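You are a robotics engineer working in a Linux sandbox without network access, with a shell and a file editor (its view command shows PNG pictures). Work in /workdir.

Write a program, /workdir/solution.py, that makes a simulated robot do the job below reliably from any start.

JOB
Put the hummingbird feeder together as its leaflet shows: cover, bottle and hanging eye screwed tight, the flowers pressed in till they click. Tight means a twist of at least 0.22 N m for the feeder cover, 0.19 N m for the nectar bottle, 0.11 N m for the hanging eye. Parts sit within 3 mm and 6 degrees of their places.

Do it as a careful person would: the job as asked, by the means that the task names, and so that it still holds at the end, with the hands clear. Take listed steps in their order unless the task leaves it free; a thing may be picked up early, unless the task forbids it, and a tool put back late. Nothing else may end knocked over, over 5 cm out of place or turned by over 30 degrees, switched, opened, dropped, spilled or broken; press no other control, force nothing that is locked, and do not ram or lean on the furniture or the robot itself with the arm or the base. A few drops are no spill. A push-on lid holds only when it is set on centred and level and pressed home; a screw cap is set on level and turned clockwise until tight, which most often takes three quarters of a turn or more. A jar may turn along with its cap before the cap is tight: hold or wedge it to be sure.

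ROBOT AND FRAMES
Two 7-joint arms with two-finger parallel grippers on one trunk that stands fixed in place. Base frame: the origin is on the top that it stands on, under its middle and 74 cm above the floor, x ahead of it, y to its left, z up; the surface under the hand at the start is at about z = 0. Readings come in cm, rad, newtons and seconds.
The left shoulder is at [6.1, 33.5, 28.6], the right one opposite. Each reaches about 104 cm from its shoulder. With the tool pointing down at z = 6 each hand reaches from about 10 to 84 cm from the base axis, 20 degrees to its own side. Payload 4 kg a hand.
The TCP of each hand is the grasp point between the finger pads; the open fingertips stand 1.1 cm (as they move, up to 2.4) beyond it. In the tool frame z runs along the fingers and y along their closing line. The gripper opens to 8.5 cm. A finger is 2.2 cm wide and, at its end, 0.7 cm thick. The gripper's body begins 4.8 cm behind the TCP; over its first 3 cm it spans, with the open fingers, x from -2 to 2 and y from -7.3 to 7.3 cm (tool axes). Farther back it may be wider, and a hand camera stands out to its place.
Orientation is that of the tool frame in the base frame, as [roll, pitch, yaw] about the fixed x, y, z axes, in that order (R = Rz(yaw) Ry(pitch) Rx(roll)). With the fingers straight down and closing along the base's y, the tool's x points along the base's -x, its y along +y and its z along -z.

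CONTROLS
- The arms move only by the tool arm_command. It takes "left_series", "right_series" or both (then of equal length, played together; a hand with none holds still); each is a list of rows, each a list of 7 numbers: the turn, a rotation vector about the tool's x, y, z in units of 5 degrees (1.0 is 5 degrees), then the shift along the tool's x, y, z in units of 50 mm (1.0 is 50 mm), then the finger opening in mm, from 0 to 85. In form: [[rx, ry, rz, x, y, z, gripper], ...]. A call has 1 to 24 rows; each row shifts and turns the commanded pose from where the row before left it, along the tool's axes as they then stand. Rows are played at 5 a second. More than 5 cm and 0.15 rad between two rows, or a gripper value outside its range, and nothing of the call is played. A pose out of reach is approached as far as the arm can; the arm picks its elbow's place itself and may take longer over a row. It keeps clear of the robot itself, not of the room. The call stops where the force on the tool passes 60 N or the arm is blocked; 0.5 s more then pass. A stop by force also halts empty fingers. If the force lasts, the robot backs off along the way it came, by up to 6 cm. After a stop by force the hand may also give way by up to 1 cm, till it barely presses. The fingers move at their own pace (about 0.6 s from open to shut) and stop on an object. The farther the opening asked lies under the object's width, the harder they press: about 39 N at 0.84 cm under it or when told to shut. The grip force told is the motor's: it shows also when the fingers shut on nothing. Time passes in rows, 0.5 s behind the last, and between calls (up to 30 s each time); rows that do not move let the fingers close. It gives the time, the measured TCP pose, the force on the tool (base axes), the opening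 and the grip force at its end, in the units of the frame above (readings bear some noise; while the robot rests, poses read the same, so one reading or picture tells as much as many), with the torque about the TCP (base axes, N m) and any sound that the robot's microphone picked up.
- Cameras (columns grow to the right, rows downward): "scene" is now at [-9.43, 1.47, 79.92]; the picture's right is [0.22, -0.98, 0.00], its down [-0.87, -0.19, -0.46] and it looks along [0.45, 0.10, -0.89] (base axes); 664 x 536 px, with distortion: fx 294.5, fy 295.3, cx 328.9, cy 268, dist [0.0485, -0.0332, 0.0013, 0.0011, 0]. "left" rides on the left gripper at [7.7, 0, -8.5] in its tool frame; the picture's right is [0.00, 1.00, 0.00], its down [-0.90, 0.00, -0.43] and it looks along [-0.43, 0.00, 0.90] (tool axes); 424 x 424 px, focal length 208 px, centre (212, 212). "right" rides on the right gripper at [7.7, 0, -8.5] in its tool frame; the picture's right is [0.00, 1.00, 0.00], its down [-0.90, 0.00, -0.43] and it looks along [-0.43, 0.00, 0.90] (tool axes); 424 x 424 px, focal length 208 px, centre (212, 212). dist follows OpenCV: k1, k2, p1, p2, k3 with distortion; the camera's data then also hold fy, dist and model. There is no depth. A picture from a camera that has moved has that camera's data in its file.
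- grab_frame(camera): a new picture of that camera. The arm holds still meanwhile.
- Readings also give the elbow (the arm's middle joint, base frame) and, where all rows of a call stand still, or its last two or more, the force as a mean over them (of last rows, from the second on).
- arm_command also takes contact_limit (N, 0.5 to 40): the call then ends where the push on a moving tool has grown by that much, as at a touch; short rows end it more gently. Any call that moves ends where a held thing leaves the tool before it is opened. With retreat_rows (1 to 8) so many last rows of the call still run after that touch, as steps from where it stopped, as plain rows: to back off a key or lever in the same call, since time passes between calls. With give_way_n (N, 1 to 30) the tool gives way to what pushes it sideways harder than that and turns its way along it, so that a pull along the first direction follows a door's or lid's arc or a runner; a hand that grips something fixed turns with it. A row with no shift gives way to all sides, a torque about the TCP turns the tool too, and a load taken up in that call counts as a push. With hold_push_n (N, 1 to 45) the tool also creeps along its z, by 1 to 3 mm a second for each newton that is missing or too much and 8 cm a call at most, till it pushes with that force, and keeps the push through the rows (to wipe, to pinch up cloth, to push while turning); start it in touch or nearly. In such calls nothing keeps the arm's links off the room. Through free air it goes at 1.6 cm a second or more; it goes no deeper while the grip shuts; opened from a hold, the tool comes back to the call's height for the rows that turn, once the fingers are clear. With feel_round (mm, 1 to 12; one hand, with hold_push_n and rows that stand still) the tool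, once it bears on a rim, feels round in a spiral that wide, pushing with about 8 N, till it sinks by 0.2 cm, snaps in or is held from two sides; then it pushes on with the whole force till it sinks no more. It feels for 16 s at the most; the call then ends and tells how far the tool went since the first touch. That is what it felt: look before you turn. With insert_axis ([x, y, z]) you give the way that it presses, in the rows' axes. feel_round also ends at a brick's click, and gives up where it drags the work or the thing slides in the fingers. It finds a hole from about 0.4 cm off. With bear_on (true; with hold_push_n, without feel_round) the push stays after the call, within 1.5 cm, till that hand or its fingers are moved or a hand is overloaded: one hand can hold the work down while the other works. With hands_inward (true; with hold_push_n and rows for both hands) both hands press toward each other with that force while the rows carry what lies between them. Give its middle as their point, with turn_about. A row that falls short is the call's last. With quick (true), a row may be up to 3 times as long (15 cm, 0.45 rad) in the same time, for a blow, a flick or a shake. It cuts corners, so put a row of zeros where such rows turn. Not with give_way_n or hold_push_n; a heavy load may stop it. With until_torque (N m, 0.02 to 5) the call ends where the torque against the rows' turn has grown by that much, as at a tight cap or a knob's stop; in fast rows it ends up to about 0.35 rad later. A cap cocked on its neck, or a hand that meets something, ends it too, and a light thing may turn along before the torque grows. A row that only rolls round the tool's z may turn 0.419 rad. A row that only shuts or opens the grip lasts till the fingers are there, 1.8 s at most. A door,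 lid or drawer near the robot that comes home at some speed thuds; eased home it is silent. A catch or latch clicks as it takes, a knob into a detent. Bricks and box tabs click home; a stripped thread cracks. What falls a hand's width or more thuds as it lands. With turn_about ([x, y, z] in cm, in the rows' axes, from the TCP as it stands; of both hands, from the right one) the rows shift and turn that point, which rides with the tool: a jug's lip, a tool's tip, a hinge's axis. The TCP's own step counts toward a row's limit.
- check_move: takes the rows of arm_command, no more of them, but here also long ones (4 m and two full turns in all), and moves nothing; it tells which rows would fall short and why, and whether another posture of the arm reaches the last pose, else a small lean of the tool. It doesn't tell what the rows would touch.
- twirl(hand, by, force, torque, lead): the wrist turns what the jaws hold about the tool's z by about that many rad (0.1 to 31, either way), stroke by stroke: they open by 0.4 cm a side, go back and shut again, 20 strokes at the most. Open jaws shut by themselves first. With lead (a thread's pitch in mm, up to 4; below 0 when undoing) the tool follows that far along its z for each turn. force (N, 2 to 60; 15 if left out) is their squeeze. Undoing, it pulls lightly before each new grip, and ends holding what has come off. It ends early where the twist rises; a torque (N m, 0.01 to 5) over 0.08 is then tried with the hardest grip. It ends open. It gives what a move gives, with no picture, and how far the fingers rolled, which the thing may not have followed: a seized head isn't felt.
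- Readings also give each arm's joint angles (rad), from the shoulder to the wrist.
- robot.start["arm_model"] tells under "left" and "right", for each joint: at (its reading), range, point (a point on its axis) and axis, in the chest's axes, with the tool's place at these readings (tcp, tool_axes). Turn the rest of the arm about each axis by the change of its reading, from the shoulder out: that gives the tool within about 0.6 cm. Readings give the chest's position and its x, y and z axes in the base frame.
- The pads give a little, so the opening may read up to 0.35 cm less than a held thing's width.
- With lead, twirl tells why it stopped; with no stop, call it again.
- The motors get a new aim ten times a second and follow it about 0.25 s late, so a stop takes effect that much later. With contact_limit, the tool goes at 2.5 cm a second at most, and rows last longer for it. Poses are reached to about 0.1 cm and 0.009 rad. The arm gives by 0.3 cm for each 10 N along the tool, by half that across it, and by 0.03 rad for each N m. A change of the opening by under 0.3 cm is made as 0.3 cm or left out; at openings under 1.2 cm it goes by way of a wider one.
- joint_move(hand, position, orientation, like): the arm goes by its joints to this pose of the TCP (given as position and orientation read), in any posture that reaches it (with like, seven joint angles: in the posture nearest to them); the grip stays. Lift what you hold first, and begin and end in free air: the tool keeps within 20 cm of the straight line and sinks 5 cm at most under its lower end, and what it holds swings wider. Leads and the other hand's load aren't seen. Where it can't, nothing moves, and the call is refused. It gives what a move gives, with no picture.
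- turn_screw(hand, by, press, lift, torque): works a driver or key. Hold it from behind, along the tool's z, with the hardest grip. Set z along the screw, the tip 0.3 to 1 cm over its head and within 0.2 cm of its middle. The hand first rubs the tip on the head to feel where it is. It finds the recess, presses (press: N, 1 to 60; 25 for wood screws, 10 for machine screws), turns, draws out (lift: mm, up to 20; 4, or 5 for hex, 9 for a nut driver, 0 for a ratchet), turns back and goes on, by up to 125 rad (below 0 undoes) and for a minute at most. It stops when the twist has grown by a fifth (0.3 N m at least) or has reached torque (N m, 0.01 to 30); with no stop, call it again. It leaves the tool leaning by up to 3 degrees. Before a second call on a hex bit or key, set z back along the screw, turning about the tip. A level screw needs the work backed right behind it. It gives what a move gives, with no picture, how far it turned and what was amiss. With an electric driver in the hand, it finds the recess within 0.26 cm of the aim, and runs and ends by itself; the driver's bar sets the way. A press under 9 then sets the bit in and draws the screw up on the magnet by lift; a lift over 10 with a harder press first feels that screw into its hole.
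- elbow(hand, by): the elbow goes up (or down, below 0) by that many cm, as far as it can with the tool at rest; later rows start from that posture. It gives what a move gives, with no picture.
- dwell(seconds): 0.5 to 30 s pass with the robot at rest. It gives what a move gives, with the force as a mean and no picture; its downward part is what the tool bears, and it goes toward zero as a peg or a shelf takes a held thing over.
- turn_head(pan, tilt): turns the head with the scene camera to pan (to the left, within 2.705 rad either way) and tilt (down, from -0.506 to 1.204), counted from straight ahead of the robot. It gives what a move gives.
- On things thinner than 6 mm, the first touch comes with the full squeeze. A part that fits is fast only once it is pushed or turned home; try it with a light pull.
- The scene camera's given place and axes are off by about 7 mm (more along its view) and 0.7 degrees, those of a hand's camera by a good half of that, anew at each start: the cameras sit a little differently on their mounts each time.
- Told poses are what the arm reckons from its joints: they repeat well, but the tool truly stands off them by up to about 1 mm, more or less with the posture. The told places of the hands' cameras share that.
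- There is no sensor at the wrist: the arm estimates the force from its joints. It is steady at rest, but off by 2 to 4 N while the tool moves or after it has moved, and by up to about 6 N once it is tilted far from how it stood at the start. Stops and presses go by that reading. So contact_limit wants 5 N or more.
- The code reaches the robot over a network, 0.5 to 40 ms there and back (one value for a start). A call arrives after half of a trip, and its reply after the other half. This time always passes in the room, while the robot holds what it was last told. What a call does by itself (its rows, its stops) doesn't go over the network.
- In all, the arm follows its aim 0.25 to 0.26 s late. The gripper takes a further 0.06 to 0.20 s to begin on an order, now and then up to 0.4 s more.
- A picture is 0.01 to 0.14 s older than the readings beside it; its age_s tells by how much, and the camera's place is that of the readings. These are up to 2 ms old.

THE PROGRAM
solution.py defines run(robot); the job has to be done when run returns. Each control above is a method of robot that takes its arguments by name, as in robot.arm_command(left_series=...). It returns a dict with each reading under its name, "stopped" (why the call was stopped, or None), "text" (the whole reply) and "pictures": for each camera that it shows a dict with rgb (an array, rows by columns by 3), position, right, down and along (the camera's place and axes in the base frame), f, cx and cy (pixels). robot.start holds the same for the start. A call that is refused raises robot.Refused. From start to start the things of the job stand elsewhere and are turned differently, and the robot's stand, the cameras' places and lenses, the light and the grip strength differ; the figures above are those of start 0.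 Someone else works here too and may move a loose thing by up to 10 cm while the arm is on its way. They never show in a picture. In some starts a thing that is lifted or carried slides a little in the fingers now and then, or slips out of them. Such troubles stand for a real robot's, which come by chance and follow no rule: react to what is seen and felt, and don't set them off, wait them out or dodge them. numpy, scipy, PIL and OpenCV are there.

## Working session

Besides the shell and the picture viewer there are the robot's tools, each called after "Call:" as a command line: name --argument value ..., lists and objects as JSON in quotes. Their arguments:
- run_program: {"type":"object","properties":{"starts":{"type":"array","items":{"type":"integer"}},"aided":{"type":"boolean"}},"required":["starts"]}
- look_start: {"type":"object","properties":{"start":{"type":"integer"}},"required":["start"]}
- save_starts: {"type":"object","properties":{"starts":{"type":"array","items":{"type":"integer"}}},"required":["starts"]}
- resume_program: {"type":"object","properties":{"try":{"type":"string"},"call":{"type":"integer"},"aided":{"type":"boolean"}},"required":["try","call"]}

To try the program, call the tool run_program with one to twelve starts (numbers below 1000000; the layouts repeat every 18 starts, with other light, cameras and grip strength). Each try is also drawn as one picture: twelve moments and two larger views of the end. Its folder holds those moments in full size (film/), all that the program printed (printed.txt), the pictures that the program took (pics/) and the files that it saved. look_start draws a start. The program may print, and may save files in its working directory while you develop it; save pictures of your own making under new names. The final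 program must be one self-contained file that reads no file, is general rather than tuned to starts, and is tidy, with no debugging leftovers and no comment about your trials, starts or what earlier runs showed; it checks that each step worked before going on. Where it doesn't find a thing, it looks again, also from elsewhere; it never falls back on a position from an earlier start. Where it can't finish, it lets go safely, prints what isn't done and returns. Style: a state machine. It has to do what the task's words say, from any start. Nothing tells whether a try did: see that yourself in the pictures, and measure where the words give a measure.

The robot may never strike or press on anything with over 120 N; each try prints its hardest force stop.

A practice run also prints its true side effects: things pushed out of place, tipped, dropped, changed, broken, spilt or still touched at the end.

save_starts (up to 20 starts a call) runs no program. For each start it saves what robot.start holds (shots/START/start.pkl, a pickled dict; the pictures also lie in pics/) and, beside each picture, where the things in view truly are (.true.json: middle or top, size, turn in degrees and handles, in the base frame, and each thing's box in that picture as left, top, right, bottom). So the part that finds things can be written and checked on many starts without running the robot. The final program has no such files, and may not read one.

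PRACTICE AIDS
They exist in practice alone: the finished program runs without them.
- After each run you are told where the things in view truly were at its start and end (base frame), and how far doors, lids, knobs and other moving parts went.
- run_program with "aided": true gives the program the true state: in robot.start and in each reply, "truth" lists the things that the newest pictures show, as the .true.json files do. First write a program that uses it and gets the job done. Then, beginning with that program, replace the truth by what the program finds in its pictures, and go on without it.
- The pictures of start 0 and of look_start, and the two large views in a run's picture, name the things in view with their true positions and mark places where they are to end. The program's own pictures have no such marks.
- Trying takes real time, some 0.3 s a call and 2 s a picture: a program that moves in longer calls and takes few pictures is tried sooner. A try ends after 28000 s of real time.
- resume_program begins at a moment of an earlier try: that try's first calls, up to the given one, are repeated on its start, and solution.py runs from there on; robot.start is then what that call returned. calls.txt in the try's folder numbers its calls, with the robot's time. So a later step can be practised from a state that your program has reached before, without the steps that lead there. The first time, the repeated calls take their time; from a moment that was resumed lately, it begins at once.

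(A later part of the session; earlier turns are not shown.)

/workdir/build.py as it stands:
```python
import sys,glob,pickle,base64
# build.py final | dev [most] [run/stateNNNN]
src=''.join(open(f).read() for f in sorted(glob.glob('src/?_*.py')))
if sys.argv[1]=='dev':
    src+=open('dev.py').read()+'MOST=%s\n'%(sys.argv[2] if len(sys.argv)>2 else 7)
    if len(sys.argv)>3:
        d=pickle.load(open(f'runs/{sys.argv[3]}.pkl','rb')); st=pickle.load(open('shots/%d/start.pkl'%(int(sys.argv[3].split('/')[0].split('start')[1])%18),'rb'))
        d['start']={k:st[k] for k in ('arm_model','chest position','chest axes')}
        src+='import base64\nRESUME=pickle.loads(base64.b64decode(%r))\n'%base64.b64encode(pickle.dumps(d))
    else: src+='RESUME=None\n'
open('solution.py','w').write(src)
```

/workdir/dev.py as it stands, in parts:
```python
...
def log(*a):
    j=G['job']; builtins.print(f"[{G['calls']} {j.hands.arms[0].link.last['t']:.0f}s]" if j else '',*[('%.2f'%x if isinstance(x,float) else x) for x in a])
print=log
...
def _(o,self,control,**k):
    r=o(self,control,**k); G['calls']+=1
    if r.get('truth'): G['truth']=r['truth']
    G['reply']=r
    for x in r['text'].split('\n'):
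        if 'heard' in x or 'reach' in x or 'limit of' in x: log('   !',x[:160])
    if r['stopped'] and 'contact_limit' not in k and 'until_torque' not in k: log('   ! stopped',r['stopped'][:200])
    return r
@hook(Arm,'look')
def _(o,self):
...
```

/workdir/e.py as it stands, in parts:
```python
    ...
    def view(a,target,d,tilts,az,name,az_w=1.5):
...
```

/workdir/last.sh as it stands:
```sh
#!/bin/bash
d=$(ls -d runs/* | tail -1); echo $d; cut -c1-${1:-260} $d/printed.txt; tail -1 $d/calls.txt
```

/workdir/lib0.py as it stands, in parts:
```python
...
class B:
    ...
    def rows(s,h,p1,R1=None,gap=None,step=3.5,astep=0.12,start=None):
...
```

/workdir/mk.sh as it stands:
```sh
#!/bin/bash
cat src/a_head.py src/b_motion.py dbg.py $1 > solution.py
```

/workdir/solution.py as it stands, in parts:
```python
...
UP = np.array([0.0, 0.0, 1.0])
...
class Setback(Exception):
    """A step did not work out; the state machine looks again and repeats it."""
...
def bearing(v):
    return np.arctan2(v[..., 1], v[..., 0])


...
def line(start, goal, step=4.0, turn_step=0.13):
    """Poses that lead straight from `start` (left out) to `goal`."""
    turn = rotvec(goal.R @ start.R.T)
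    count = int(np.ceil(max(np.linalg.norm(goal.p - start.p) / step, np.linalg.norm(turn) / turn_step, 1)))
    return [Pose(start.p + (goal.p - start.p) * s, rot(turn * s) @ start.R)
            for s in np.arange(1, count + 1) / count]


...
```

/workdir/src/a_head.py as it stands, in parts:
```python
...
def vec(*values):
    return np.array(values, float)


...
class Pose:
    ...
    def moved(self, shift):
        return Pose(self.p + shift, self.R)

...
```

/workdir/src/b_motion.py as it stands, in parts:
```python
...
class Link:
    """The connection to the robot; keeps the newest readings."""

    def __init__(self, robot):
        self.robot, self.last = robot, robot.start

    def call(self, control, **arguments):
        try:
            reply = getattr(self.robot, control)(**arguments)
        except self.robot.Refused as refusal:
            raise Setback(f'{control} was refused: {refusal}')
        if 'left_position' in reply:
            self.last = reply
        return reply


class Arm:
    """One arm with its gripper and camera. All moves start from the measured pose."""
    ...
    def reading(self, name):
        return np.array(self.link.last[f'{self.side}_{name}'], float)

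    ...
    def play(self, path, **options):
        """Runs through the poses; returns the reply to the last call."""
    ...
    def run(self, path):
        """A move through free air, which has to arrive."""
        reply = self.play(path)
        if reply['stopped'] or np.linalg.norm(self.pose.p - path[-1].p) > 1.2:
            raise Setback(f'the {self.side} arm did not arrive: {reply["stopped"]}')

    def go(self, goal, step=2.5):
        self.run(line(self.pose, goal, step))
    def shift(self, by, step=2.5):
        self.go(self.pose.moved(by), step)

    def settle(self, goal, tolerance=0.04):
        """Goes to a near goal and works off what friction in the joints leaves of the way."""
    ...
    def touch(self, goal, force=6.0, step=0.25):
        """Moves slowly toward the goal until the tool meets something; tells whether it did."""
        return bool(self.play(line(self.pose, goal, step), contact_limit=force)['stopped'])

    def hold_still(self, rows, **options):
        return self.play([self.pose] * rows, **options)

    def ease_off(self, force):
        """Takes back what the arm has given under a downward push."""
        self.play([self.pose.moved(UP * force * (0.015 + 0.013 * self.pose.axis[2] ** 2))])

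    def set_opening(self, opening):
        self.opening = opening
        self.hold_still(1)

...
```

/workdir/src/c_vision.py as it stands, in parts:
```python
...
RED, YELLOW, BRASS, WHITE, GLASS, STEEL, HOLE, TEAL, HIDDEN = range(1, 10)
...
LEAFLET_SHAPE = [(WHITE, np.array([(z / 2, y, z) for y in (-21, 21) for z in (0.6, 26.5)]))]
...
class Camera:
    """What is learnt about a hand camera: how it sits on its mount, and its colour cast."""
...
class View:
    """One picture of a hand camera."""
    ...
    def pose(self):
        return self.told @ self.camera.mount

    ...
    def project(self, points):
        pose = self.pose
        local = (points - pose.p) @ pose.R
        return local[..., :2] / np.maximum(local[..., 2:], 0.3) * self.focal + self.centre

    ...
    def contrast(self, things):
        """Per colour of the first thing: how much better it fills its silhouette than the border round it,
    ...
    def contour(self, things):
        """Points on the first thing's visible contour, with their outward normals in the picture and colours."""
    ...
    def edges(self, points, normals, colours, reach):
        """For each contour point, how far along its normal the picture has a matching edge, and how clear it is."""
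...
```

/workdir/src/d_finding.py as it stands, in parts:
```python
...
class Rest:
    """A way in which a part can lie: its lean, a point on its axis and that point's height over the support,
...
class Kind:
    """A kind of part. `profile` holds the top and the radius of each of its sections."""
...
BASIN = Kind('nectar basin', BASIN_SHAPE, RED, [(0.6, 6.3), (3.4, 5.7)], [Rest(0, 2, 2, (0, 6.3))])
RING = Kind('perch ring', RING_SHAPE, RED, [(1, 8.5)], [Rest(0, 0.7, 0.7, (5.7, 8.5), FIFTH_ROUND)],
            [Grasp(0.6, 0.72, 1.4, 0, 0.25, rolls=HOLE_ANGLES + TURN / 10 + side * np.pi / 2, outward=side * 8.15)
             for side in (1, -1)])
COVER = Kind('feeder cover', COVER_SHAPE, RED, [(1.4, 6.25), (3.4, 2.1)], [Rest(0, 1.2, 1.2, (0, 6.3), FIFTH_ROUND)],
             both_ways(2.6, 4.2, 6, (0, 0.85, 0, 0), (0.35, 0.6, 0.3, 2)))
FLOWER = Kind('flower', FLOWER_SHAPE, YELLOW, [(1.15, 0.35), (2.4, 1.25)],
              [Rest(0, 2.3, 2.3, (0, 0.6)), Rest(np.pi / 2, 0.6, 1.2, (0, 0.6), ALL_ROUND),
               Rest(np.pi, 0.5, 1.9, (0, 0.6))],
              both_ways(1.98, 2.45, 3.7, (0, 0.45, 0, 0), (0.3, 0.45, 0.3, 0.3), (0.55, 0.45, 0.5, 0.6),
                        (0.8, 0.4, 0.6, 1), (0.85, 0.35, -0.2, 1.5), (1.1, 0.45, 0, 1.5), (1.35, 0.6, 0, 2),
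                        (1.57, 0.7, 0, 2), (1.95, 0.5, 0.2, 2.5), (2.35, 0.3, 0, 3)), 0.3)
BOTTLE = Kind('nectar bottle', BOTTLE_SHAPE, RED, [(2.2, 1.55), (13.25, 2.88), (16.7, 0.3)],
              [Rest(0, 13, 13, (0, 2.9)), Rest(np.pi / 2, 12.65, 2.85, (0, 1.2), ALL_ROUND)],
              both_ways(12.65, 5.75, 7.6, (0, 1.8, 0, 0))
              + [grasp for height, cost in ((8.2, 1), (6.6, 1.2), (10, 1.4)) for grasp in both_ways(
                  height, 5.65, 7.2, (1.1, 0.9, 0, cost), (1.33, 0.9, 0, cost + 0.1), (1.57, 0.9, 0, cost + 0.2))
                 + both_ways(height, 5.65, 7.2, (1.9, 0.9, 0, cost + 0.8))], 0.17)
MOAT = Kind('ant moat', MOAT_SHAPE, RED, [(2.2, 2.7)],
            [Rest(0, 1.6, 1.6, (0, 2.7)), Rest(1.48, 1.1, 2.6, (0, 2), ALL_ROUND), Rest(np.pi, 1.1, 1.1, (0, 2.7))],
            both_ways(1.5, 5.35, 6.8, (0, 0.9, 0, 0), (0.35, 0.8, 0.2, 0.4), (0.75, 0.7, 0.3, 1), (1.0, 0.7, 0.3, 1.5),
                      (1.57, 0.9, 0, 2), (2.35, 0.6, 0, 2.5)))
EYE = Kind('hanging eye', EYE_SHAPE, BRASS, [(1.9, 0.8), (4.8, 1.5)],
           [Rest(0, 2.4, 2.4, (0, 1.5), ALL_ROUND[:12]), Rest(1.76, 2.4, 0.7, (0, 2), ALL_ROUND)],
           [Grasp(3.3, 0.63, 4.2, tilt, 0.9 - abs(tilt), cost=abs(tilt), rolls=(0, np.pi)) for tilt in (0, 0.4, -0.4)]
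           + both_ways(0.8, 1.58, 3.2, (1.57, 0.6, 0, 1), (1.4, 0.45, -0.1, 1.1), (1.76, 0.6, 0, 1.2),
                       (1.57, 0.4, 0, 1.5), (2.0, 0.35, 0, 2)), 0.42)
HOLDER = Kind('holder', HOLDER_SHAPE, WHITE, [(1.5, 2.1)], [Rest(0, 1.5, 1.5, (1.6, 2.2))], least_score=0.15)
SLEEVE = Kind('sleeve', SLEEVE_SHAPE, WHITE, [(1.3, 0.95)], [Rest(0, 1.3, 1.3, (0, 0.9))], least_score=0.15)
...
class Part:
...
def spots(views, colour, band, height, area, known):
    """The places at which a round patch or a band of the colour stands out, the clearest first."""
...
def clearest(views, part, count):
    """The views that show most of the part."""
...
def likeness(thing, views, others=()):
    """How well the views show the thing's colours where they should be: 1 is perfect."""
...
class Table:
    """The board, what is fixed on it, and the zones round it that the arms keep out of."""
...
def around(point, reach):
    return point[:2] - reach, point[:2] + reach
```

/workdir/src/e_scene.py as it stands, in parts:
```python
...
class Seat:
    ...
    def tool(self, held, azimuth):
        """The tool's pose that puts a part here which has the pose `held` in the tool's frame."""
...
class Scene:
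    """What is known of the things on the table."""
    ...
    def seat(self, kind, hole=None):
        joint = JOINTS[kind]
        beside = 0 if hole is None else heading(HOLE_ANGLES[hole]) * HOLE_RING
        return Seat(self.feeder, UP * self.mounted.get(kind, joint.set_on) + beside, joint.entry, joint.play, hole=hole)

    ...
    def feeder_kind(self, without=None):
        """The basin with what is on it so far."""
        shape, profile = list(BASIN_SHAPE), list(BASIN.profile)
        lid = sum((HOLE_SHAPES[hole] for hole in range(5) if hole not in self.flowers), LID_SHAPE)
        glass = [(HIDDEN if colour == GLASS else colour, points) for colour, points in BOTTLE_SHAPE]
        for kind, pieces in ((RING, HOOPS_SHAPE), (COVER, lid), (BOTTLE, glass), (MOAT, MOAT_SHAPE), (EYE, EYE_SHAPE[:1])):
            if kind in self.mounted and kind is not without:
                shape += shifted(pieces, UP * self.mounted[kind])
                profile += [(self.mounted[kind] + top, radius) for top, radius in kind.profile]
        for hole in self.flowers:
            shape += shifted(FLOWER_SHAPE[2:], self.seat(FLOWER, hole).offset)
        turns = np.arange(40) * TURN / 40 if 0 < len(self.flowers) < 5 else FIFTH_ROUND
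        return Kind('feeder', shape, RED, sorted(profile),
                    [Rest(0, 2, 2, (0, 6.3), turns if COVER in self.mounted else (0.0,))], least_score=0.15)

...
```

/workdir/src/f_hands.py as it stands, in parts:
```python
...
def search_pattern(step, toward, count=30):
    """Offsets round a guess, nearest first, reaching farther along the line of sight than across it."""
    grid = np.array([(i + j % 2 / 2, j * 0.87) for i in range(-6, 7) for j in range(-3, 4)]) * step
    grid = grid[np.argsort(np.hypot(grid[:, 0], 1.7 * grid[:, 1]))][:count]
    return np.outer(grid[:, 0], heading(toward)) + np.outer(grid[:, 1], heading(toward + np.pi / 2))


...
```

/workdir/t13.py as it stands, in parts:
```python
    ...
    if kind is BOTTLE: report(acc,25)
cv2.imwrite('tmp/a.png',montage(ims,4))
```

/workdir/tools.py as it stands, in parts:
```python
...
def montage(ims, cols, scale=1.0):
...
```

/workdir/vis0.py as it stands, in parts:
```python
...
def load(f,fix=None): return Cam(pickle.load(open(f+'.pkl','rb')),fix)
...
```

```bash
cd /workdir; cat src/f_hands.py
```

```text
# ---------------------------------------------------------------- taking, putting, pressing and screwing

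CARRY_HEIGHT = 5.0
LOOK_OFFSETS = vec(-3.5, 0, -7), vec(0, 0, -7), vec(2, 0, -5.5), vec(0, 0, -4.5)
CLOSE_LOOK = vec(0, 0, -2.8)
TIGHT_TORQUE = 0.42


@dataclass
class Plan:
    cost: float
    arm: Arm
    part: Part
    grasp: Grasp
    roll: float
    seats: list = ()

    @property
    def tool(self):
        return self.part.pose @ self.grasp.tool(self.roll)


@dataclass
class Hold:
    """A part in a hand, with its pose in the tool's frame."""
    arm: Arm
    part: Part
    grasp: Grasp
    pose: Pose
    view: View = None

    @property
    def thing(self):
        return self.part.kind.shape, self.arm.pose @ self.pose


def load_of(kind, held):
    return np.c_[held.place(kind.rims), np.zeros(len(kind.rims))]


def backed(pose, offset):
    return pose @ Pose(offset, np.eye(3))


def search_pattern(step, toward, count=30):
    """Offsets round a guess, nearest first, reaching farther along the line of sight than across it."""
    grid = np.array([(i + j % 2 / 2, j * 0.87) for i in range(-6, 7) for j in range(-3, 4)]) * step
    grid = grid[np.argsort(np.hypot(grid[:, 0], 1.7 * grid[:, 1]))][:count]
    return np.outer(grid[:, 0], heading(toward)) + np.outer(grid[:, 1], heading(toward + np.pi / 2))


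class Hands:
    """The two arms. One works at a time while the other is parked."""

    def __init__(self, robot, scene):
        link, self.scene = Link(robot), scene
        self.arms = [Arm(link, side, scene.blocks) for side in ('left', 'right')]
        self.arms[0].other, self.arms[1].other = self.arms[::-1]
        self.hold = None

    # ---- looking

    def view_from(self, arm, poses, costs=0):
        """A picture from the cheapest of the poses that the arm gets to."""
        arm.other.park()
        arm.opening = 8.5
        costs = costs + arm.rate(poses, self.scene.blocks(), 8.5)
        for k in [k for k in np.argsort(costs)[:4] if np.isfinite(costs[k])]:
            try:
                arm.travel(poses[k])
                return [arm.look()]
            except NoWay:
                continue
        return []

    def view_of(self, arm, point, distance, azimuth=None):
        """A picture of the point from above."""
        turned = wrap(ALL_ROUND - (bearing(arm.pose.R[:, 0]) if azimuth is None else azimuth))
        poses = [backed(Pose(point, tool_axes(around, tilt)), vec(-1, 0, -distance)) for tilt in (0, 0.3) for around in ALL_ROUND]
        return self.view_from(arm, poses, np.r_[abs(turned), abs(turned) + 1] * (0.3 if azimuth is None else 2))

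    # ---- planning

    def ways_down(self, arm, kind, grasp, held, seats, blocks):
        """Costs, seats and azimuths at which the arm can put a part down and leave it, the cheapest first."""
        ways = [(seat, azimuth) for seat in seats for azimuth in ALL_ROUND]
        tools = np.array([seat.tool(held, azimuth) for seat, azimuth in ways])
        costs = arm.rate(tools, blocks, min(grasp.opening, grasp.width + 1.2))
        free = np.flatnonzero(np.isfinite(costs))
        if len(free):
            hovers = [tools[k].moved(UP * (ways[k][0].entry + 2.2)) for k in free]
            costs[free] += arm.rate(hovers, blocks, grasp.width, load_of(kind, held))
            costs[free] += 0.3 * arm.rate([backed(tools[k], LOOK_OFFSETS[3]) for k in free], blocks, grasp.width + 1.2)
        return [(costs[k], *ways[k]) for k in np.argsort(costs) if np.isfinite(costs[k])]

    def ways_to_grip(self, arm, part, grasp, blocks):
        """Plans to reach the part with this grasp, the cheapest first."""
        tools = [part.pose @ grasp.tool(roll) for roll in grasp.rolls]
        costs = arm.rate(tools, blocks, grasp.opening)
        if np.isfinite(costs).any():
            for poses in ([backed(tool, LOOK_OFFSETS[3]) for tool in tools], [tool.moved(4 * UP) for tool in tools]):
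                costs += 0.3 * arm.rate(poses, blocks, grasp.opening)
        costs += [4 * abs(tool.R[2, 1]) + 0.04 * np.linalg.norm(rotvec(tool.R @ arm.pose.R.T)) for tool in tools]
        costs += grasp.cost + 0.25 * arm.is_parked
        return [Plan(costs[k], arm, part, grasp, grasp.rolls[k]) for k in np.argsort(costs)[:3] if np.isfinite(costs[k])]

    def plans(self, part, seats):
        """Plans to take the part to one of the seats, the cheapest first."""
        plans, blocks = [], self.scene.blocks(part)
        for grasp in sorted(part.kind.grasps, key=lambda grasp: grasp.cost):
            if not seats or (plans and grasp.cost > plans[0].cost):
                break
            for arm in self.arms:
                grips = self.ways_to_grip(arm, part, grasp, blocks)
                downs = grips and self.ways_down(arm, part.kind, grasp, grasp.tool(0).inverse(), seats, blocks)
                plans += [replace(plan, cost=plan.cost + downs[0][0], seats=seats) for plan in grips if downs]
            plans.sort(key=lambda plan: plan.cost)
        return plans

    # ---- taking

    def approach(self, plans, then=()):
        """Brings a hand over the part by the first plan that has a free way; gives that plan and a picture."""
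        for plan in plans[:6]:
            arm, tool = plan.arm, plan.tool
            arm.other.park()
            arm.opening = plan.grasp.opening
            lookouts = [backed(tool, offset) for offset in LOOK_OFFSETS]
            costs = arm.rate(lookouts, self.scene.blocks(), arm.opening) + 0.4 * np.arange(len(lookouts))
            try:
                if np.isfinite(costs).any():
                    arm.travel(lookouts[costs.argmin()], [backed(tool, CLOSE_LOOK), tool, *map(tool.moved, then)])
                    return plan, arm.look()
            except NoWay:
                continue
        raise Setback('no arm gets to the part')

    def close_on(self, plan, tool):
        """Lowers the open fingers round the part and shuts them."""
        arm = plan.arm
        arm.settle(backed(tool, CLOSE_LOOK), 0.08)
        if arm.touch(tool, 8, 0.4) and np.linalg.norm(arm.pose.p - tool.p) > 0.35:
            raise Setback(f'the fingers met something at the {plan.part.kind.name}')
        arm.settle(tool)
        arm.set_opening(0)
        if abs(arm.gap - plan.grasp.width + 0.05) > 0.4:
            missed = f'the fingers shut to {arm.gap} cm at the {plan.part.kind.name}'
            arm.set_opening(plan.grasp.opening)
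            raise Setback(missed)

    def take(self, plans):
        """Picks the part up. Gives the plan that was used, or None if the part turns out to lie otherwise."""
        plan, view = self.approach(plans, [4 * UP])
        arm, part, views = plan.arm, plan.part, [view]
        for closer in (True, False):
            tool = plan.tool
            if self.scene.relocate(part, views) > 1.0:
                return None
            plan.roll = min(plan.grasp.rolls if part.kind is RING or len(plan.grasp.rolls) == 2 else np.arange(360) * TURN / 360,
                            key=lambda roll: -np.trace((part.pose @ plan.grasp.tool(roll)).R @ tool.R.T))
            if closer:
                arm.go(backed(plan.tool, CLOSE_LOOK))
                views.append(arm.look())
        if not np.isfinite(arm.rate([plan.tool], self.scene.blocks(part), arm.opening - 0.4)[0]):
            return None
        self.close_on(plan, plan.tool)
        self.scene.loose.remove(part)
        self.hold = Hold(arm, part, plan.grasp, plan.grasp.tool(plan.roll).inverse())
        arm.load = load_of(part.kind, self.hold.pose)
        arm.shift(UP * max(CARRY_HEIGHT - part.pose.place(part.kind.rims)[:, 2].min(), 3), 1.5)
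        self.look_at_held(0.1 if part.pose.lean > 0.2 else 0.015)
        return plan

    def look_at_held(self, tipping=0.015):
        """Finds how the part sits between the fingers, where it may have slid; gives the picture."""
        hold = self.hold
        view, kind, grasp = hold.arm.look(), hold.part.kind, hold.grasp
        pinch = Pose(hold.pose.inverse().place([-grasp.aside, 0, finger_tip(grasp.width) - grasp.depth]), np.eye(3))
        shape, prior = shifted(kind.shape, -pinch.p), view.tool @ hold.pose @ pinch
        others, spin = self.scene.things(prior.p), 0.005 + 0.15 * np.abs(hold.pose.axis)
        firm, firm_share = fit(shape, prior, [0.15, 0.03, 0.07, spin[0], tipping, spin[2]], [view], others,
                               axes=view.tool.R, reaches=(7, 4, 3, 2))
        slid, share = fit(shape, prior, [0.4, 0.05, 0.4, spin[0], 0.02 if kind is FLOWER else 0.2, spin[2]], [view], others,
                          axes=view.tool.R, reaches=(22, 14, 8, 5, 3, 2))
        hold.pose = view.tool.inverse() @ (slid if share > firm_share + 0.12 else firm) @ pinch.inverse()
        hold.view, hold.arm.load = view, load_of(kind, hold.pose)
        return view

    # ---- putting

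    def carry(self, seats):
        """Takes the held part to just above one of the seats; gives the seat and the tool's pose there."""
        hold, scene = self.hold, self.scene
        arm, facing = hold.arm, bearing(np.cross(UP, hold.arm.pose.R[:, 1]))
        for _ in range(3):
            ways = self.ways_down(arm, hold.part.kind, hold.grasp, hold.pose, seats, scene.blocks())
            for _, seat, azimuth in sorted(ways, key=lambda way: way[0] + 0.1 * abs(wrap(way[2] - facing)))[:6]:
                tool = seat.tool(hold.pose, azimuth)
                hover = tool.moved(UP * (seat.entry + 2.2))
                try:
                    arm.travel(self.lookout(seat, hover), [hover, tool])
                    break
                except NoWay:
                    continue
            else:
                raise Setback(f'no way to put the {hold.part.kind.name} down')
            if seat.carrier.kind is None:
                return seat, tool
            views = [self.look_at_held()]
            if scene.relocate(seat.carrier, views, [hold.thing]) < 1.5:
                arm.go(seat.tool(hold.pose, azimuth).moved(UP * (seat.entry + 1.6)))
                self.look_at_held()
                return seat, seat.tool(hold.pose, azimuth)
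        raise Setback(f'the {seat.carrier.kind.name} keeps moving')

    def lookout(self, seat, hover):
        """The pose near `hover` from which the held part hides least of the seat's carrier."""
        hold = self.hold
        if seat.carrier.kind is None:
            return hover
        shifts = [1.5 * UP] + [heading(angle) * way + UP * (1.5 + way / 5) for way in (4, 8, 13) for angle in ALL_ROUND[::3]]
        poses = [hover.moved(shift) for shift in shifts]
        costs = hold.arm.rate(poses, self.scene.blocks(), hold.grasp.width, hold.arm.load)
        for k in np.flatnonzero(np.isfinite(costs)):
            things = [seat.carrier.thing, (hold.part.kind.shape, poses[k] @ hold.pose)]
            _, _, colours = hold.view.carried_to(poses[k]).contour(things)
            costs[k] += 0.06 * np.linalg.norm(shifts[k]) - np.log(3 + np.bincount(colours, minlength=HIDDEN)).sum()
        return poses[costs.argmin()] if np.isfinite(costs).any() else hover

    def lower_into(self, seat, tool):
        """Lowers the held part until it rests in the seat; where it stops on the rim, feels for the way in."""
        arm = self.hold.arm
        toward = bearing(self.hold.view.pose.p - (tool @ self.hold.pose).p)
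        for offset in search_pattern(seat.play, toward):
            above = tool.moved(offset + UP * (seat.entry + 0.45))
            arm.settle(above)
            touched = arm.touch(above.moved(-UP * (seat.entry + 1.1)), step=0.2)
            height = arm.pose.p[2] - tool.p[2]
            if not touched:
                raise Setback(f'the {self.hold.part.kind.name} found no support')
            if height < max(seat.entry - 0.7, seat.entry / 2) or not seat.entry:
                return
            arm.shift(UP * max(seat.entry + 0.45 - height, 0.3))
        raise Setback(f'the {self.hold.part.kind.name} does not go into its seat')

    def release(self):
        """Opens the fingers and draws the hand back; gives the part where it was left."""
        hold, self.hold = self.hold, None
        arm, left = hold.arm, Part(hold.part.kind, hold.thing[1])
        arm.load = NO_LOAD
        arm.set_opening(min(hold.grasp.opening, hold.grasp.width + 1.2))
        arm.go(backed(arm.pose, LOOK_OFFSETS[3]), 1.5)
        return left

    def put_aside(self, seats):
        seat, tool = self.carry(seats)
        self.lower_into(seat, tool)
        self.scene.loose.append(self.release())

    def press_in(self, seat, tool):
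        """Presses the held flower into its hole; tells whether it was heard to click."""
        arm = self.hold.arm
        for offset in search_pattern(0.3, bearing(self.hold.view.pose.p - tool.p), 3):
            arm.settle(tool.moved(offset + UP * (seat.entry + 0.5)))
            if not arm.touch(tool.moved(offset - 0.3 * UP), step=0.2):
                raise Setback('the flower did not meet the cover')
            if arm.pose.p[2] - tool.p[2] > seat.entry - 0.3:
                if self.push(arm, 20, feel_round=4):
                    return True
            if arm.pose.p[2] - tool.p[2] < seat.entry - 0.3:
                return any(self.push(arm, force) for force in (22, 33, 44))
            arm.shift(UP * 0.6)
        raise Setback('the flower does not find its hole')

    @staticmethod
    def push(arm, force, **options):
        """Pushes straight down with this force; tells whether something clicked."""
        reply = arm.hold_still(10, hold_push_n=force, insert_axis=np.round(-arm.pose.R[2], 4).tolist(), **options)
        arm.ease_off(max(arm.reading('ft_force')[2] - 2, 0))
        return 'snap' in reply['text'] or 'click' in reply['text']

    def press_home(self, flower):
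        """Presses a flower that stands in its hole with the shut fingertips; tells whether it is home."""
        fingertips = Grasp(FLOWER.length, 0, 0, 0, 0)
        plans = [plan for arm in self.arms for plan in self.ways_to_grip(arm, flower, fingertips, self.blocks_but(flower))]
        plan, _ = self.approach(sorted(plans, key=lambda plan: plan.cost))
        arm = plan.arm
        arm.settle(plan.tool.moved(1.8 * UP))
        arm.touch(plan.tool.moved(-0.4 * UP))
        home = any(self.push(arm, force) for force in (25, 44)) or abs(arm.pose.p[2] - plan.tool.p[2]) < 0.2
        arm.shift(5 * UP)
        return home

    def blocks_but(self, part):
        """The obstacles without those that stand for a part on the feeder."""
        return [b for b in self.scene.blocks()
                if b[5] < part.pose.p[2] + 1.45 or flat_distance(vec(*b[:2]), part.pose.p) > 0.5]

    # ---- screwing

    def screw(self, part):
        """Grips the part from above and turns it clockwise, stroke by stroke, until it is tight. The push holds
        the basin by friction, and limits the twist to what makes the basin slip."""
        scene, kind = self.scene, part.kind
        joint, grasp, blocks = JOINTS[kind], kind.grasps[0], self.blocks_but(part)
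        plans = [plan for arm in self.arms for plan in self.ways_to_grip(arm, part, grasp, blocks)]
        plan, view = self.approach(sorted(plans, key=lambda plan: plan.cost - 0.02 * min(
            flat_distance(plan.arm.chain.points[0], part.middle), 40)))
        arm, turned = plan.arm, 0.0
        arm.go(backed(plan.tool, CLOSE_LOOK))
        self.find_on_feeder(part, [view, arm.look()])
        tool = min((part.pose @ grasp.tool(roll) for roll in grasp.rolls), key=lambda pose: -np.trace(pose.R @ arm.pose.R.T))
        self.close_on(plan, tool)
        upright = (scene.on_feeder(kind).pose @ grasp.tool(0)).p
        arm.settle(Pose(upright, tool_axes(bearing(tool.R[:, 0]))), 0.07)
        while turned < (1.4 * joint.turns + 1.2) * TURN:
            stroke, before = arm.roll_room(TURN + 0.3, blocks) - 0.3, bearing(arm.pose.R[:, 0])
            if stroke > 0.3:
                reply = arm.play(arm.roll_path(stroke), hold_push_n=joint.push, until_torque=TIGHT_TORQUE)
                turned += (before - bearing(arm.pose.R[:, 0]) + 0.1) % TURN - 0.1 if reply['stopped'] else stroke
                tight = (reply['stopped'] or arm.reading('wrist_torque')[2] > TIGHT_TORQUE) and self.stays_tight(arm, joint)
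                arm.ease_off(joint.push)
            else:
                tight = False
            upright[:2] = arm.pose.p[:2]
            arm.set_opening(grasp.opening)
            if tight:
                arm.shift(UP * (kind.length - grasp.height + grasp.depth + 2))
                return turned
            back = -arm.roll_room(-TURN - 0.3, blocks)
            back = np.pi * (back // np.pi) if len(grasp.rolls) == 2 else back
            if back < 0.6:
                raise Setback(f'no room to turn the {kind.name}')
            arm.run(arm.roll_path(-back))
            arm.settle(Pose(upright, tool_axes(bearing(arm.pose.R[:, 0]))), 0.07)
            arm.set_opening(0)
            if abs(arm.gap - grasp.width) > 0.45:
                raise Setback(f'the fingers missed the {kind.name}')
        arm.set_opening(grasp.opening)
        raise Setback(f'the {kind.name} does not get tight')

    @staticmethod
    def stays_tight(arm, joint):
        arm.play(arm.roll_path(0.15), hold_push_n=joint.push)
        return arm.reading('wrist_torque')[2] > TIGHT_TORQUE

    def find_on_feeder(self, part, views):
        """Brings the feeder's pose up to date, and that of a part which has been set on it."""
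        scene = self.scene
        scene.relocate(scene.feeder, views)
        guess, others = scene.on_feeder(part.kind).pose, [(scene.feeder_kind(part.kind).shape, scene.feeder.pose)]
        shape = CAP_SHAPE if part.kind is BOTTLE else part.kind.shape
        turns = (0.0,) if part.kind is COVER else part.kind.rests[0].turns
        guess = max((guess.turned(UP * turn) for turn in turns), key=lambda pose: likeness((shape, pose), views, others))
        part.pose, part.score = fit(shape, guess, [0.06, 0.06, 0.1, 0.015, 0.015, 0.3], views, others)
```

```bash
cd /workdir; cat vt.py; cat tools.py | head -40; ls runs/023_start4 | tr '\n' ' '; sed -n 236,252p runs/023_start4/calls.txt | cut -c1-200
```

```text
import glob,pickle,time,sys
exec(''.join(open(f).read() for f in sorted(glob.glob('src/[abcd]_*.py'))))
from tools import montage
np.set_printoptions(precision=2,suppress=True,linewidth=200)
CIT=Pose(vec(7.7,0,-8.5),np.array([[0,1,0],[-.9028,0,-.43],[-.43,0,.9028]]).T)
def loadv(f,cam,gap=8.5):
    d=pickle.load(open(f,'rb'))
    tool=Pose(vec(*d['position']),np.stack([d['right'],d['down'],d['along']],1))@CIT.inverse()
    if 'tool' in d: tool=Pose(*d['tool']); gap=d['gap']
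    v=View(d,cam,tool,gap)
    v.truth=d.get('truth'); v.name=f.split('/')[-1][:-4]; v.raw=d['rgb']; v.gap=gap; return v
def loads(s,run='022',cal=False):
    cams={'left':Camera(),'right':Camera()}; V=[]; side='left'
    if cal:
        M=pickle.load(open('tmp/mounts.pkl','rb'))
        for h in cams:
            if (s,h) in M: cams[h].mount=Pose(*M[s,h]); cams[h].calibrated=True
    for k,f in enumerate(sorted(glob.glob(f'runs/{run}_start{s}/*.pkl'))):
        if k>2 and 'survey' in f: side='right'
        V.append(loadv(f,cams[side])); V[-1].side=side
    return V,cams
def tr(v,name): return [t for t in v.truth if name in t['name']]
def draw(v,things,centre=None,half=60,scale=3,others=(),reach=2):
    u,w=v.project(centre) if centre is not None else (212,212); u0,w0=u-half,w-half
    im=cv2.warpAffine(v.raw[:,:,::-1],np.array([[scale,0,-u0*scale],[0,scale,-w0*scale]],float),(int(2*half*scale),)*2,flags=cv2.INTER_CUBIC)
    im=(255*(im/255.)**.8).astype(np.uint8)
    for th in things:
        P,N,C=v.contour([th,*others])
        if not len(P): continue
        o,c=v.edges(P,N,C,reach)
        for a,oo,cc in zip((v.project(P)-[u0,w0])*scale,o,c):
            cv2.circle(im,(int(a[0]*8),int(a[1]*8)),5,(255,255,0) if cc>.5 and abs(oo)<1.1 else (255,0,255),-1,cv2.LINE_AA,3)
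    im=im[::-1,::-1].copy(); cv2.putText(im,v.name,(4,14),0,.45,(255,255,255),1); return im
STARTS=(0,1,2,3,5,7,8,10,11,12,15,17)
import collections
def resid(acc,shape,pose,vs,others=(),reach=4,dz=.1):
    for v in vs:
        P,N,C=v.contour([(shape,pose),*others])
        if not len(P): continue
        o,c=v.edges(P,N,C,reach); d=((P-v.pose.p)@v.pose.R)[:,2]; Lc=pose.inverse().place(P)
        for l,oo,cc,dd,col in zip(Lc,o,c,d,C):
            if cc>.5: acc[int(col),round(round(l[2]/dz)*dz,2),round(round(np.hypot(*l[:2])/dz)*dz,2)].append((oo*dd/208,oo))
def report(acc,mn=60):
    for k in sorted(acc):
        a=np.array(acc[k])
        if len(a)>=mn: print(k,len(a),'med cm %.3f px %.2f  mad px %.2f'%(*np.median(a,0),np.median(abs(a[:,1]-np.median(a[:,1])))))
import cv2, numpy as np, json, pickle
def montage(ims, cols, scale=1.0):
    ims=[cv2.resize(i,None,fx=scale,fy=scale,interpolation=cv2.INTER_CUBIC if scale>1 else cv2.INTER_AREA) for i in ims]
    h=max(i.shape[0] for i in ims); w=max(i.shape[1] for i in ims)
    rows=(len(ims)+cols-1)//cols
    M=np.zeros((rows*h,cols*w,3),np.uint8)
    for k,i in enumerate(ims):
        r,c=divmod(k,cols); M[r*h:r*h+i.shape[0],c*w:c*w+i.shape[1]]=i
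    return M
calls.txt film film.png pics printed.txt solution.py state0044.pkl state0070.pkl state0095.pkl state0122.pkl state0165.pkl state0192.pkl state0216.pkl v0006.pkl v0008.pkl v0010.pkl v0013.pkl v0019.pkl v0021.pkl v0024.pkl v0026.pkl v0028.pkl v0030.pkl v0033.pkl v0038.pkl v0042.pkl v0044.pkl v0046.pkl v0048.pkl v0055.pkl v0057.pkl v0059.pkl v0070.pkl v0075.pkl v0077.pkl v0084.pkl v0086.pkl v0088.pkl v0100.pkl v0102.pkl v0122.pkl v0124.pkl v0126.pkl v0132.pkl v0134.pkl v0136.pkl v0153.pkl v0167.pkl v0169.pkl v0178.pkl v0180.pkl v0182.pkl v0194.pkl v0196.pkl v0206.pkl v0208.pkl v0210.pkl v0218.pkl v0220.pkl v0230.pkl v0232.pkl v0234.pkl v0252.pkl v0254.pkl v0258.pkl v0260.pkl v0264.pkl v0267.pkl v0269.pkl v0271.pkl v0276.pkl v0278.pkl v0282.pkl v0287.pkl v0289.pkl v0291.pkl v0293.pkl 236 397.0 s arm_command
237 397.8 s arm_command
238 398.5 s arm_command
239 399.2 s arm_command
240 402.0 s arm_command
241 404.5 s arm_command
242 405.3 s arm_command
243 407.8 s arm_command
244 408.5 s arm_command
245 411.0 s arm_command
246 411.8 s arm_command
247 413.1 s arm_command
248 414.2 s arm_command
249 415.2 s arm_command
250 416.3 s arm_command
251 420.9 s arm_command
252 420.9 s grab_frame
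```

```bash
cd /workdir; cat > vu.py <<'EOF'
# offline tools for dev-build runs
import glob,pickle,time,sys,os
exec(''.join(open(f).read() for f in sorted(glob.glob('src/?_*.py'))))
from tools import montage
np.set_printoptions(precision=2,suppress=True,linewidth=200)
def rd(r): return sorted(glob.glob('runs/%s*'%r))[-1]
def lv(r,n,cams={}):
    d=pickle.load(open('%s/v%04d.pkl'%(rd(r),n),'rb')); d['rgb']=cv2.imdecode(d['png'],1)
    key=(r,d['side'],d['mount'][0].tobytes()); cam=cams.setdefault(key,Camera()); cam.mount=Pose(*d['mount']); cam.cast=d['cast']; cam.calibrated=bool(np.abs(d['mount'][0]).sum()>0)
    v=View(d,cam,Pose(*d['tool']),d['gap']); v.truth=d['truth']; v.name=str(n); v.raw=d['rgb']; v.gap=d['gap']; v.side=d['side']; return v
def nums(r,a=0,b=99999): return [n for n in (int(f[-8:-4]) for f in sorted(glob.glob(rd(r)+'/v????.pkl'))) if a<=n<=b]
def lvs(r,a,b): return [lv(r,n) for n in nums(r,a,b)]
KINDS={k.name:k for k in (RING,COVER,FLOWER,BOTTLE,MOAT,EYE)}
def scene_of(r,n=None):
    fs=sorted(glob.glob(rd(r)+'/state????.pkl')); f=[f for f in fs if n is None or int(f[-8:-4])<=n][-1]; d=pickle.load(open(f,'rb'))
    s=Scene(); t=s.table=Table.__new__(Table); t.__dict__.update(d['table']); t.board=Pose(*d['board']); t.leaflet=Pose(*d['leaflet'])
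    t.holder=Part(HOLDER,t.board.moved(vec(11.5,-30,0))); t.sleeves=[Part(SLEEVE,t.board.moved(vec(-7.05,12.5+5*k,0))) for k in range(5)]
    s.mounted={KINDS[k]:h for k,h in d['mounted'].items()}; s.flowers=d['flowers']; s.feeder=Part(BASIN,Pose(*d['feeder'])); s.feeder.kind=s.feeder_kind()
    s.loose=[Part(KINDS[n],Pose(*p),sc) for n,p,sc in d['loose']]; return s
def tr(v,name): return [t for t in v.truth or [] if name in t['name']]
def draw(v,things=(),centre=None,half=212,scale=1,others=(),reach=2):
    u,w=v.project(centre) if centre is not None else (212,212); u0,w0=u-half,w-half
    im=cv2.warpAffine(v.raw[:,:,::-1],np.array([[scale,0,-u0*scale],[0,scale,-w0*scale]],float),(int(2*half*scale),)*2,flags=cv2.INTER_CUBIC)
    im=(255*(im/255.)**.8).astype(np.uint8)
    for th in things:
        P,N,C=v.contour([th,*others])
        if not len(P): continue
        o,c=v.edges(P,N,C,reach)
        for a,oo,cc in zip((v.project(P)-[u0,w0])*scale,o,c):
            cv2.circle(im,(int(a[0]*8),int(a[1]*8)),5,(255,255,0) if cc>.5 and abs(oo)<1.1 else (255,0,255),-1,cv2.LINE_AA,3)
    im=im[::-1,::-1].copy(); cv2.putText(im,v.name,(4,14),0,.45,(255,255,255),1); return im
def save(ims,cols,name='tmp/a.png',scale=1.0): cv2.imwrite(name,montage(ims,cols,scale))
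EOF
cat > u1.py <<'EOF'
from vu import *
s=scene_of('023'); V=lvs('023',250,272)
print(s.flowers, s.feeder.pose.p)
T=Table(V); print(T.board.p)
for sp in spots(V,RED,(0,6.3),2.6,around(s.feeder.middle,18),[(LEAFLET_SHAPE,T.leaflet)])[:3]: print(sp)
near=clearest(V,s.feeder,3)
for v in near: print(v.name,v.contrast([s.feeder.thing]))
print(likeness(s.feeder.thing,near))
save([draw(v,[s.feeder.thing],s.feeder.middle,80,2.5) for v in near],3)
EOF
python3 u1.py
```

```text
{0, 3, 4} [31.48  8.39  0.89]
[35.95  5.9   0.9 ]
[34.25  9.41]
[33.5  12.16]
[28.75  6.16]
254 {1: (np.float64(0.7553880748329345), np.int64(11138)), 2: (np.float64(0.6773266215401003), np.int64(265)), 4: (np.float64(0.7069720771828722), np.int64(1198)), 7: (np.float64(0.23204856012996875), np.int64(63))}
252 {1: (np.float64(0.7470110851847482), np.int64(7011)), 2: (np.float64(0.5547345233234492), np.int64(153)), 4: (np.float64(0.7768373238312086), np.int64(669)), 7: (np.float64(0.3073889334996541), np.int64(52))}
271 {1: (np.float64(0.7610878859247481), np.int64(9912)), 2: (np.float64(0.5140321615301533), np.int64(235)), 4: (np.float64(0.7323965832939914), np.int64(1063)), 7: (np.float64(0.2864845117442628), np.int64(66))}
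0.43062599638869314
```

```bash
cd /workdir; python3 - <<'EOF'
import re
def sub(f,a,b,n=1):
    s=open(f).read(); assert s.count(a)>=1,(f,a); s=s.replace(a,b) if n==0 else s.replace(a,b,n); open(f,'w').write(s)
B,D,E,F,G='src/b_motion.py','src/d_finding.py','src/e_scene.py','src/f_hands.py','src/g_job.py'
sub(B,'''    """The connection to the robot; keeps the newest readings."""

    def __init__(self, robot):
        self.robot, self.last = robot, robot.start
''','''    """The connection to the robot; keeps the newest readings and counts the clicks that are heard."""

    def __init__(self, robot):
        self.robot, self.last, self.clicks = robot, robot.start, 0
''')
sub(B,'''            self.last = reply
        return reply''','''            self.last = reply
        self.clicks += any(row.startswith('heard') and 'snap' in row for row in reply['text'].splitlines())
        return reply''')
sub(B,'''        reply = self.play(path)
        if reply['stopped'] or np.linalg.norm(self.pose.p - path[-1].p) > 1.2:
''','''        reply = self.play(path)
        if not reply['stopped'] and 0.6 < np.linalg.norm(self.pose.p - path[-1].p) < 3:
            reply = self.play(line(self.pose, path[-1]))
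        if reply['stopped'] or np.linalg.norm(self.pose.p - path[-1].p) > 1.2:
''')
sub(E,'''        return Kind('feeder', shape, RED, sorted(profile),
                    [Rest(0, 2, 2, (0, 6.3), turns if COVER in self.mounted else (0.0,))], least_score=0.15)''',
'''        rest = Rest(0, 2, 2, (0, max(radius for _, radius in profile)), turns if COVER in self.mounted else (0.0,))
        return Kind('feeder', shape, RED, sorted(profile), [rest], least_score=0.15)''')
sub(F,'''        arm = self.hold.arm
        for offset in search_pattern(0.3, bearing(self.hold.view.pose.p - tool.p), 3):
            arm.settle(tool.moved(offset + UP * (seat.entry + 0.5)))
            if not arm.touch(tool.moved(offset - 0.3 * UP), step=0.2):
                raise Setback('the flower did not meet the cover')
            if arm.pose.p[2] - tool.p[2] > seat.entry - 0.3:
                if self.push(arm, 20, feel_round=4):
                    return True
            if arm.pose.p[2] - tool.p[2] < seat.entry - 0.3:
                return any(self.push(arm, force) for force in (22, 33, 44))
            arm.shift(UP * 0.6)
        raise Setback('the flower does not find its hole')

    @staticmethod
    def push(arm, force, **options):
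        """Pushes straight down with this force; tells whether something clicked."""
        reply = arm.hold_still(10, hold_push_n=force, insert_axis=np.round(-arm.pose.R[2], 4).tolist(), **options)
        arm.ease_off(max(arm.reading('ft_force')[2] - 2, 0))
        return 'snap' in reply['text'] or 'click' in reply['text']
''','''        arm, clicks = self.hold.arm, self.link.clicks
        for offset in search_pattern(0.3, bearing(self.hold.view.pose.p - tool.p), 3):
            arm.settle(tool.moved(offset + UP * (seat.entry + 0.5)))
            if not arm.touch(tool.moved(offset - 0.5 * UP), step=0.2):
                raise Setback('the flower did not meet the cover')
            if arm.pose.p[2] - tool.p[2] > seat.entry - 0.3:
                arm.push(15, feel_round=4)
            if arm.pose.p[2] - tool.p[2] < seat.entry - 0.3:
                return self.press_till_click(arm, clicks)
            arm.shift(UP * 0.6)
        raise Setback('the flower does not find its hole')

    def press_till_click(self, arm, clicks):
        """Pushes ever harder until more clicks than these have been heard; tells whether they have."""
        for force in (16, 26, 36, 45):
            if self.link.clicks == clicks:
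                arm.push(force)
        return self.link.clicks > clicks
''')
sub(F,'''        arm = plan.arm
        arm.settle(plan.tool.moved(1.8 * UP))
        arm.touch(plan.tool.moved(-0.4 * UP))
        home = any(self.push(arm, force) for force in (25, 44)) or abs(arm.pose.p[2] - plan.tool.p[2]) < 0.2
''','''        arm, clicks = plan.arm, self.link.clicks
        arm.settle(plan.tool.moved(1.8 * UP))
        arm.touch(plan.tool.moved(-0.4 * UP))
        home = self.press_till_click(arm, clicks) or abs(arm.pose.p[2] - plan.tool.p[2]) < 0.2
''')
sub(F,'''        link, self.scene = Link(robot), scene
        self.arms = [Arm(link, side, scene.blocks) for side in ('left', 'right')]''','''        self.link, self.scene = Link(robot), scene
        self.arms = [Arm(self.link, side, scene.blocks) for side in ('left', 'right')]''')
sub(B,'''    def set_opening(self, opening):''','''    def push(self, force, **options):
        """Pushes straight down with this force, then lets up."""
        self.hold_still(10, hold_push_n=force, insert_axis=np.round(-self.pose.R[2], 4).tolist(), **options)
        self.ease_off(max(self.reading('ft_force')[2] - 2, 0))

    def set_opening(self, opening):''')
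# dev: log to file, per-call trace
sub('dev.py','''    j=G['job']; builtins.print(f"[{G['calls']} {j.hands.arms[0].link.last['t']:.0f}s]" if j else '',*[('%.2f'%x if isinstance(x,float) else x) for x in a])''',
'''    j=G['job']; s=' '.join([f"[{G['calls']} {j.hands.arms[0].link.last['t']:.0f}s]" if j else '']+[('%.2f'%x if isinstance(x,float) else str(x)) for x in a])
    open('log.txt','a').write(s+'\\n')
    if any(w in s for w in ('setback','not done','put together','Traceback')): builtins.print(s[:400])''')
sub('dev.py','''    G['reply']=r
''','''    G['reply']=r
    if 'left_position' in r:
        h=k.get('hand') or ('left' if 'left_series' in k else 'right'); rows=np.array(k.get(h+'_series',[[0]*7]))
        open('trace.txt','a').write(f"{G['calls']} {r['t']:.1f} {control[:5]} {h[0]} n{len(rows)} sum {rows[:,:6].sum(0)*5} g{rows[-1,6]:.0f} {({a:b for a,b in k.items() if 'series' not in a and control=='arm_command'})} p{vec(*r[h+'_position'])} o{vec(*r[h+'_orientation'])} F{vec(*r[h+'_ft_force'])} T{vec(*r[h+'_wrist_torque'])} gap {r[h+'_finger_gap']} {r['stopped'] or ''}\\n")
''')
open('last.sh','w').write('''#!/bin/bash
# last.sh RUNPREFIX [from call] [width]
d=$(ls -d runs/$1* | tail -1); echo $d; awk -v a=${2:-0} '{n=substr($1,2)+0; if(n>=a||$1!~/^\\[/)print}' $d/log.txt | cut -c1-${3:-170}
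''')
EOF
python3 build.py dev 3; python3 -c "import ast;ast.parse(open('solution.py').read())"
```

```text
(no output)
```

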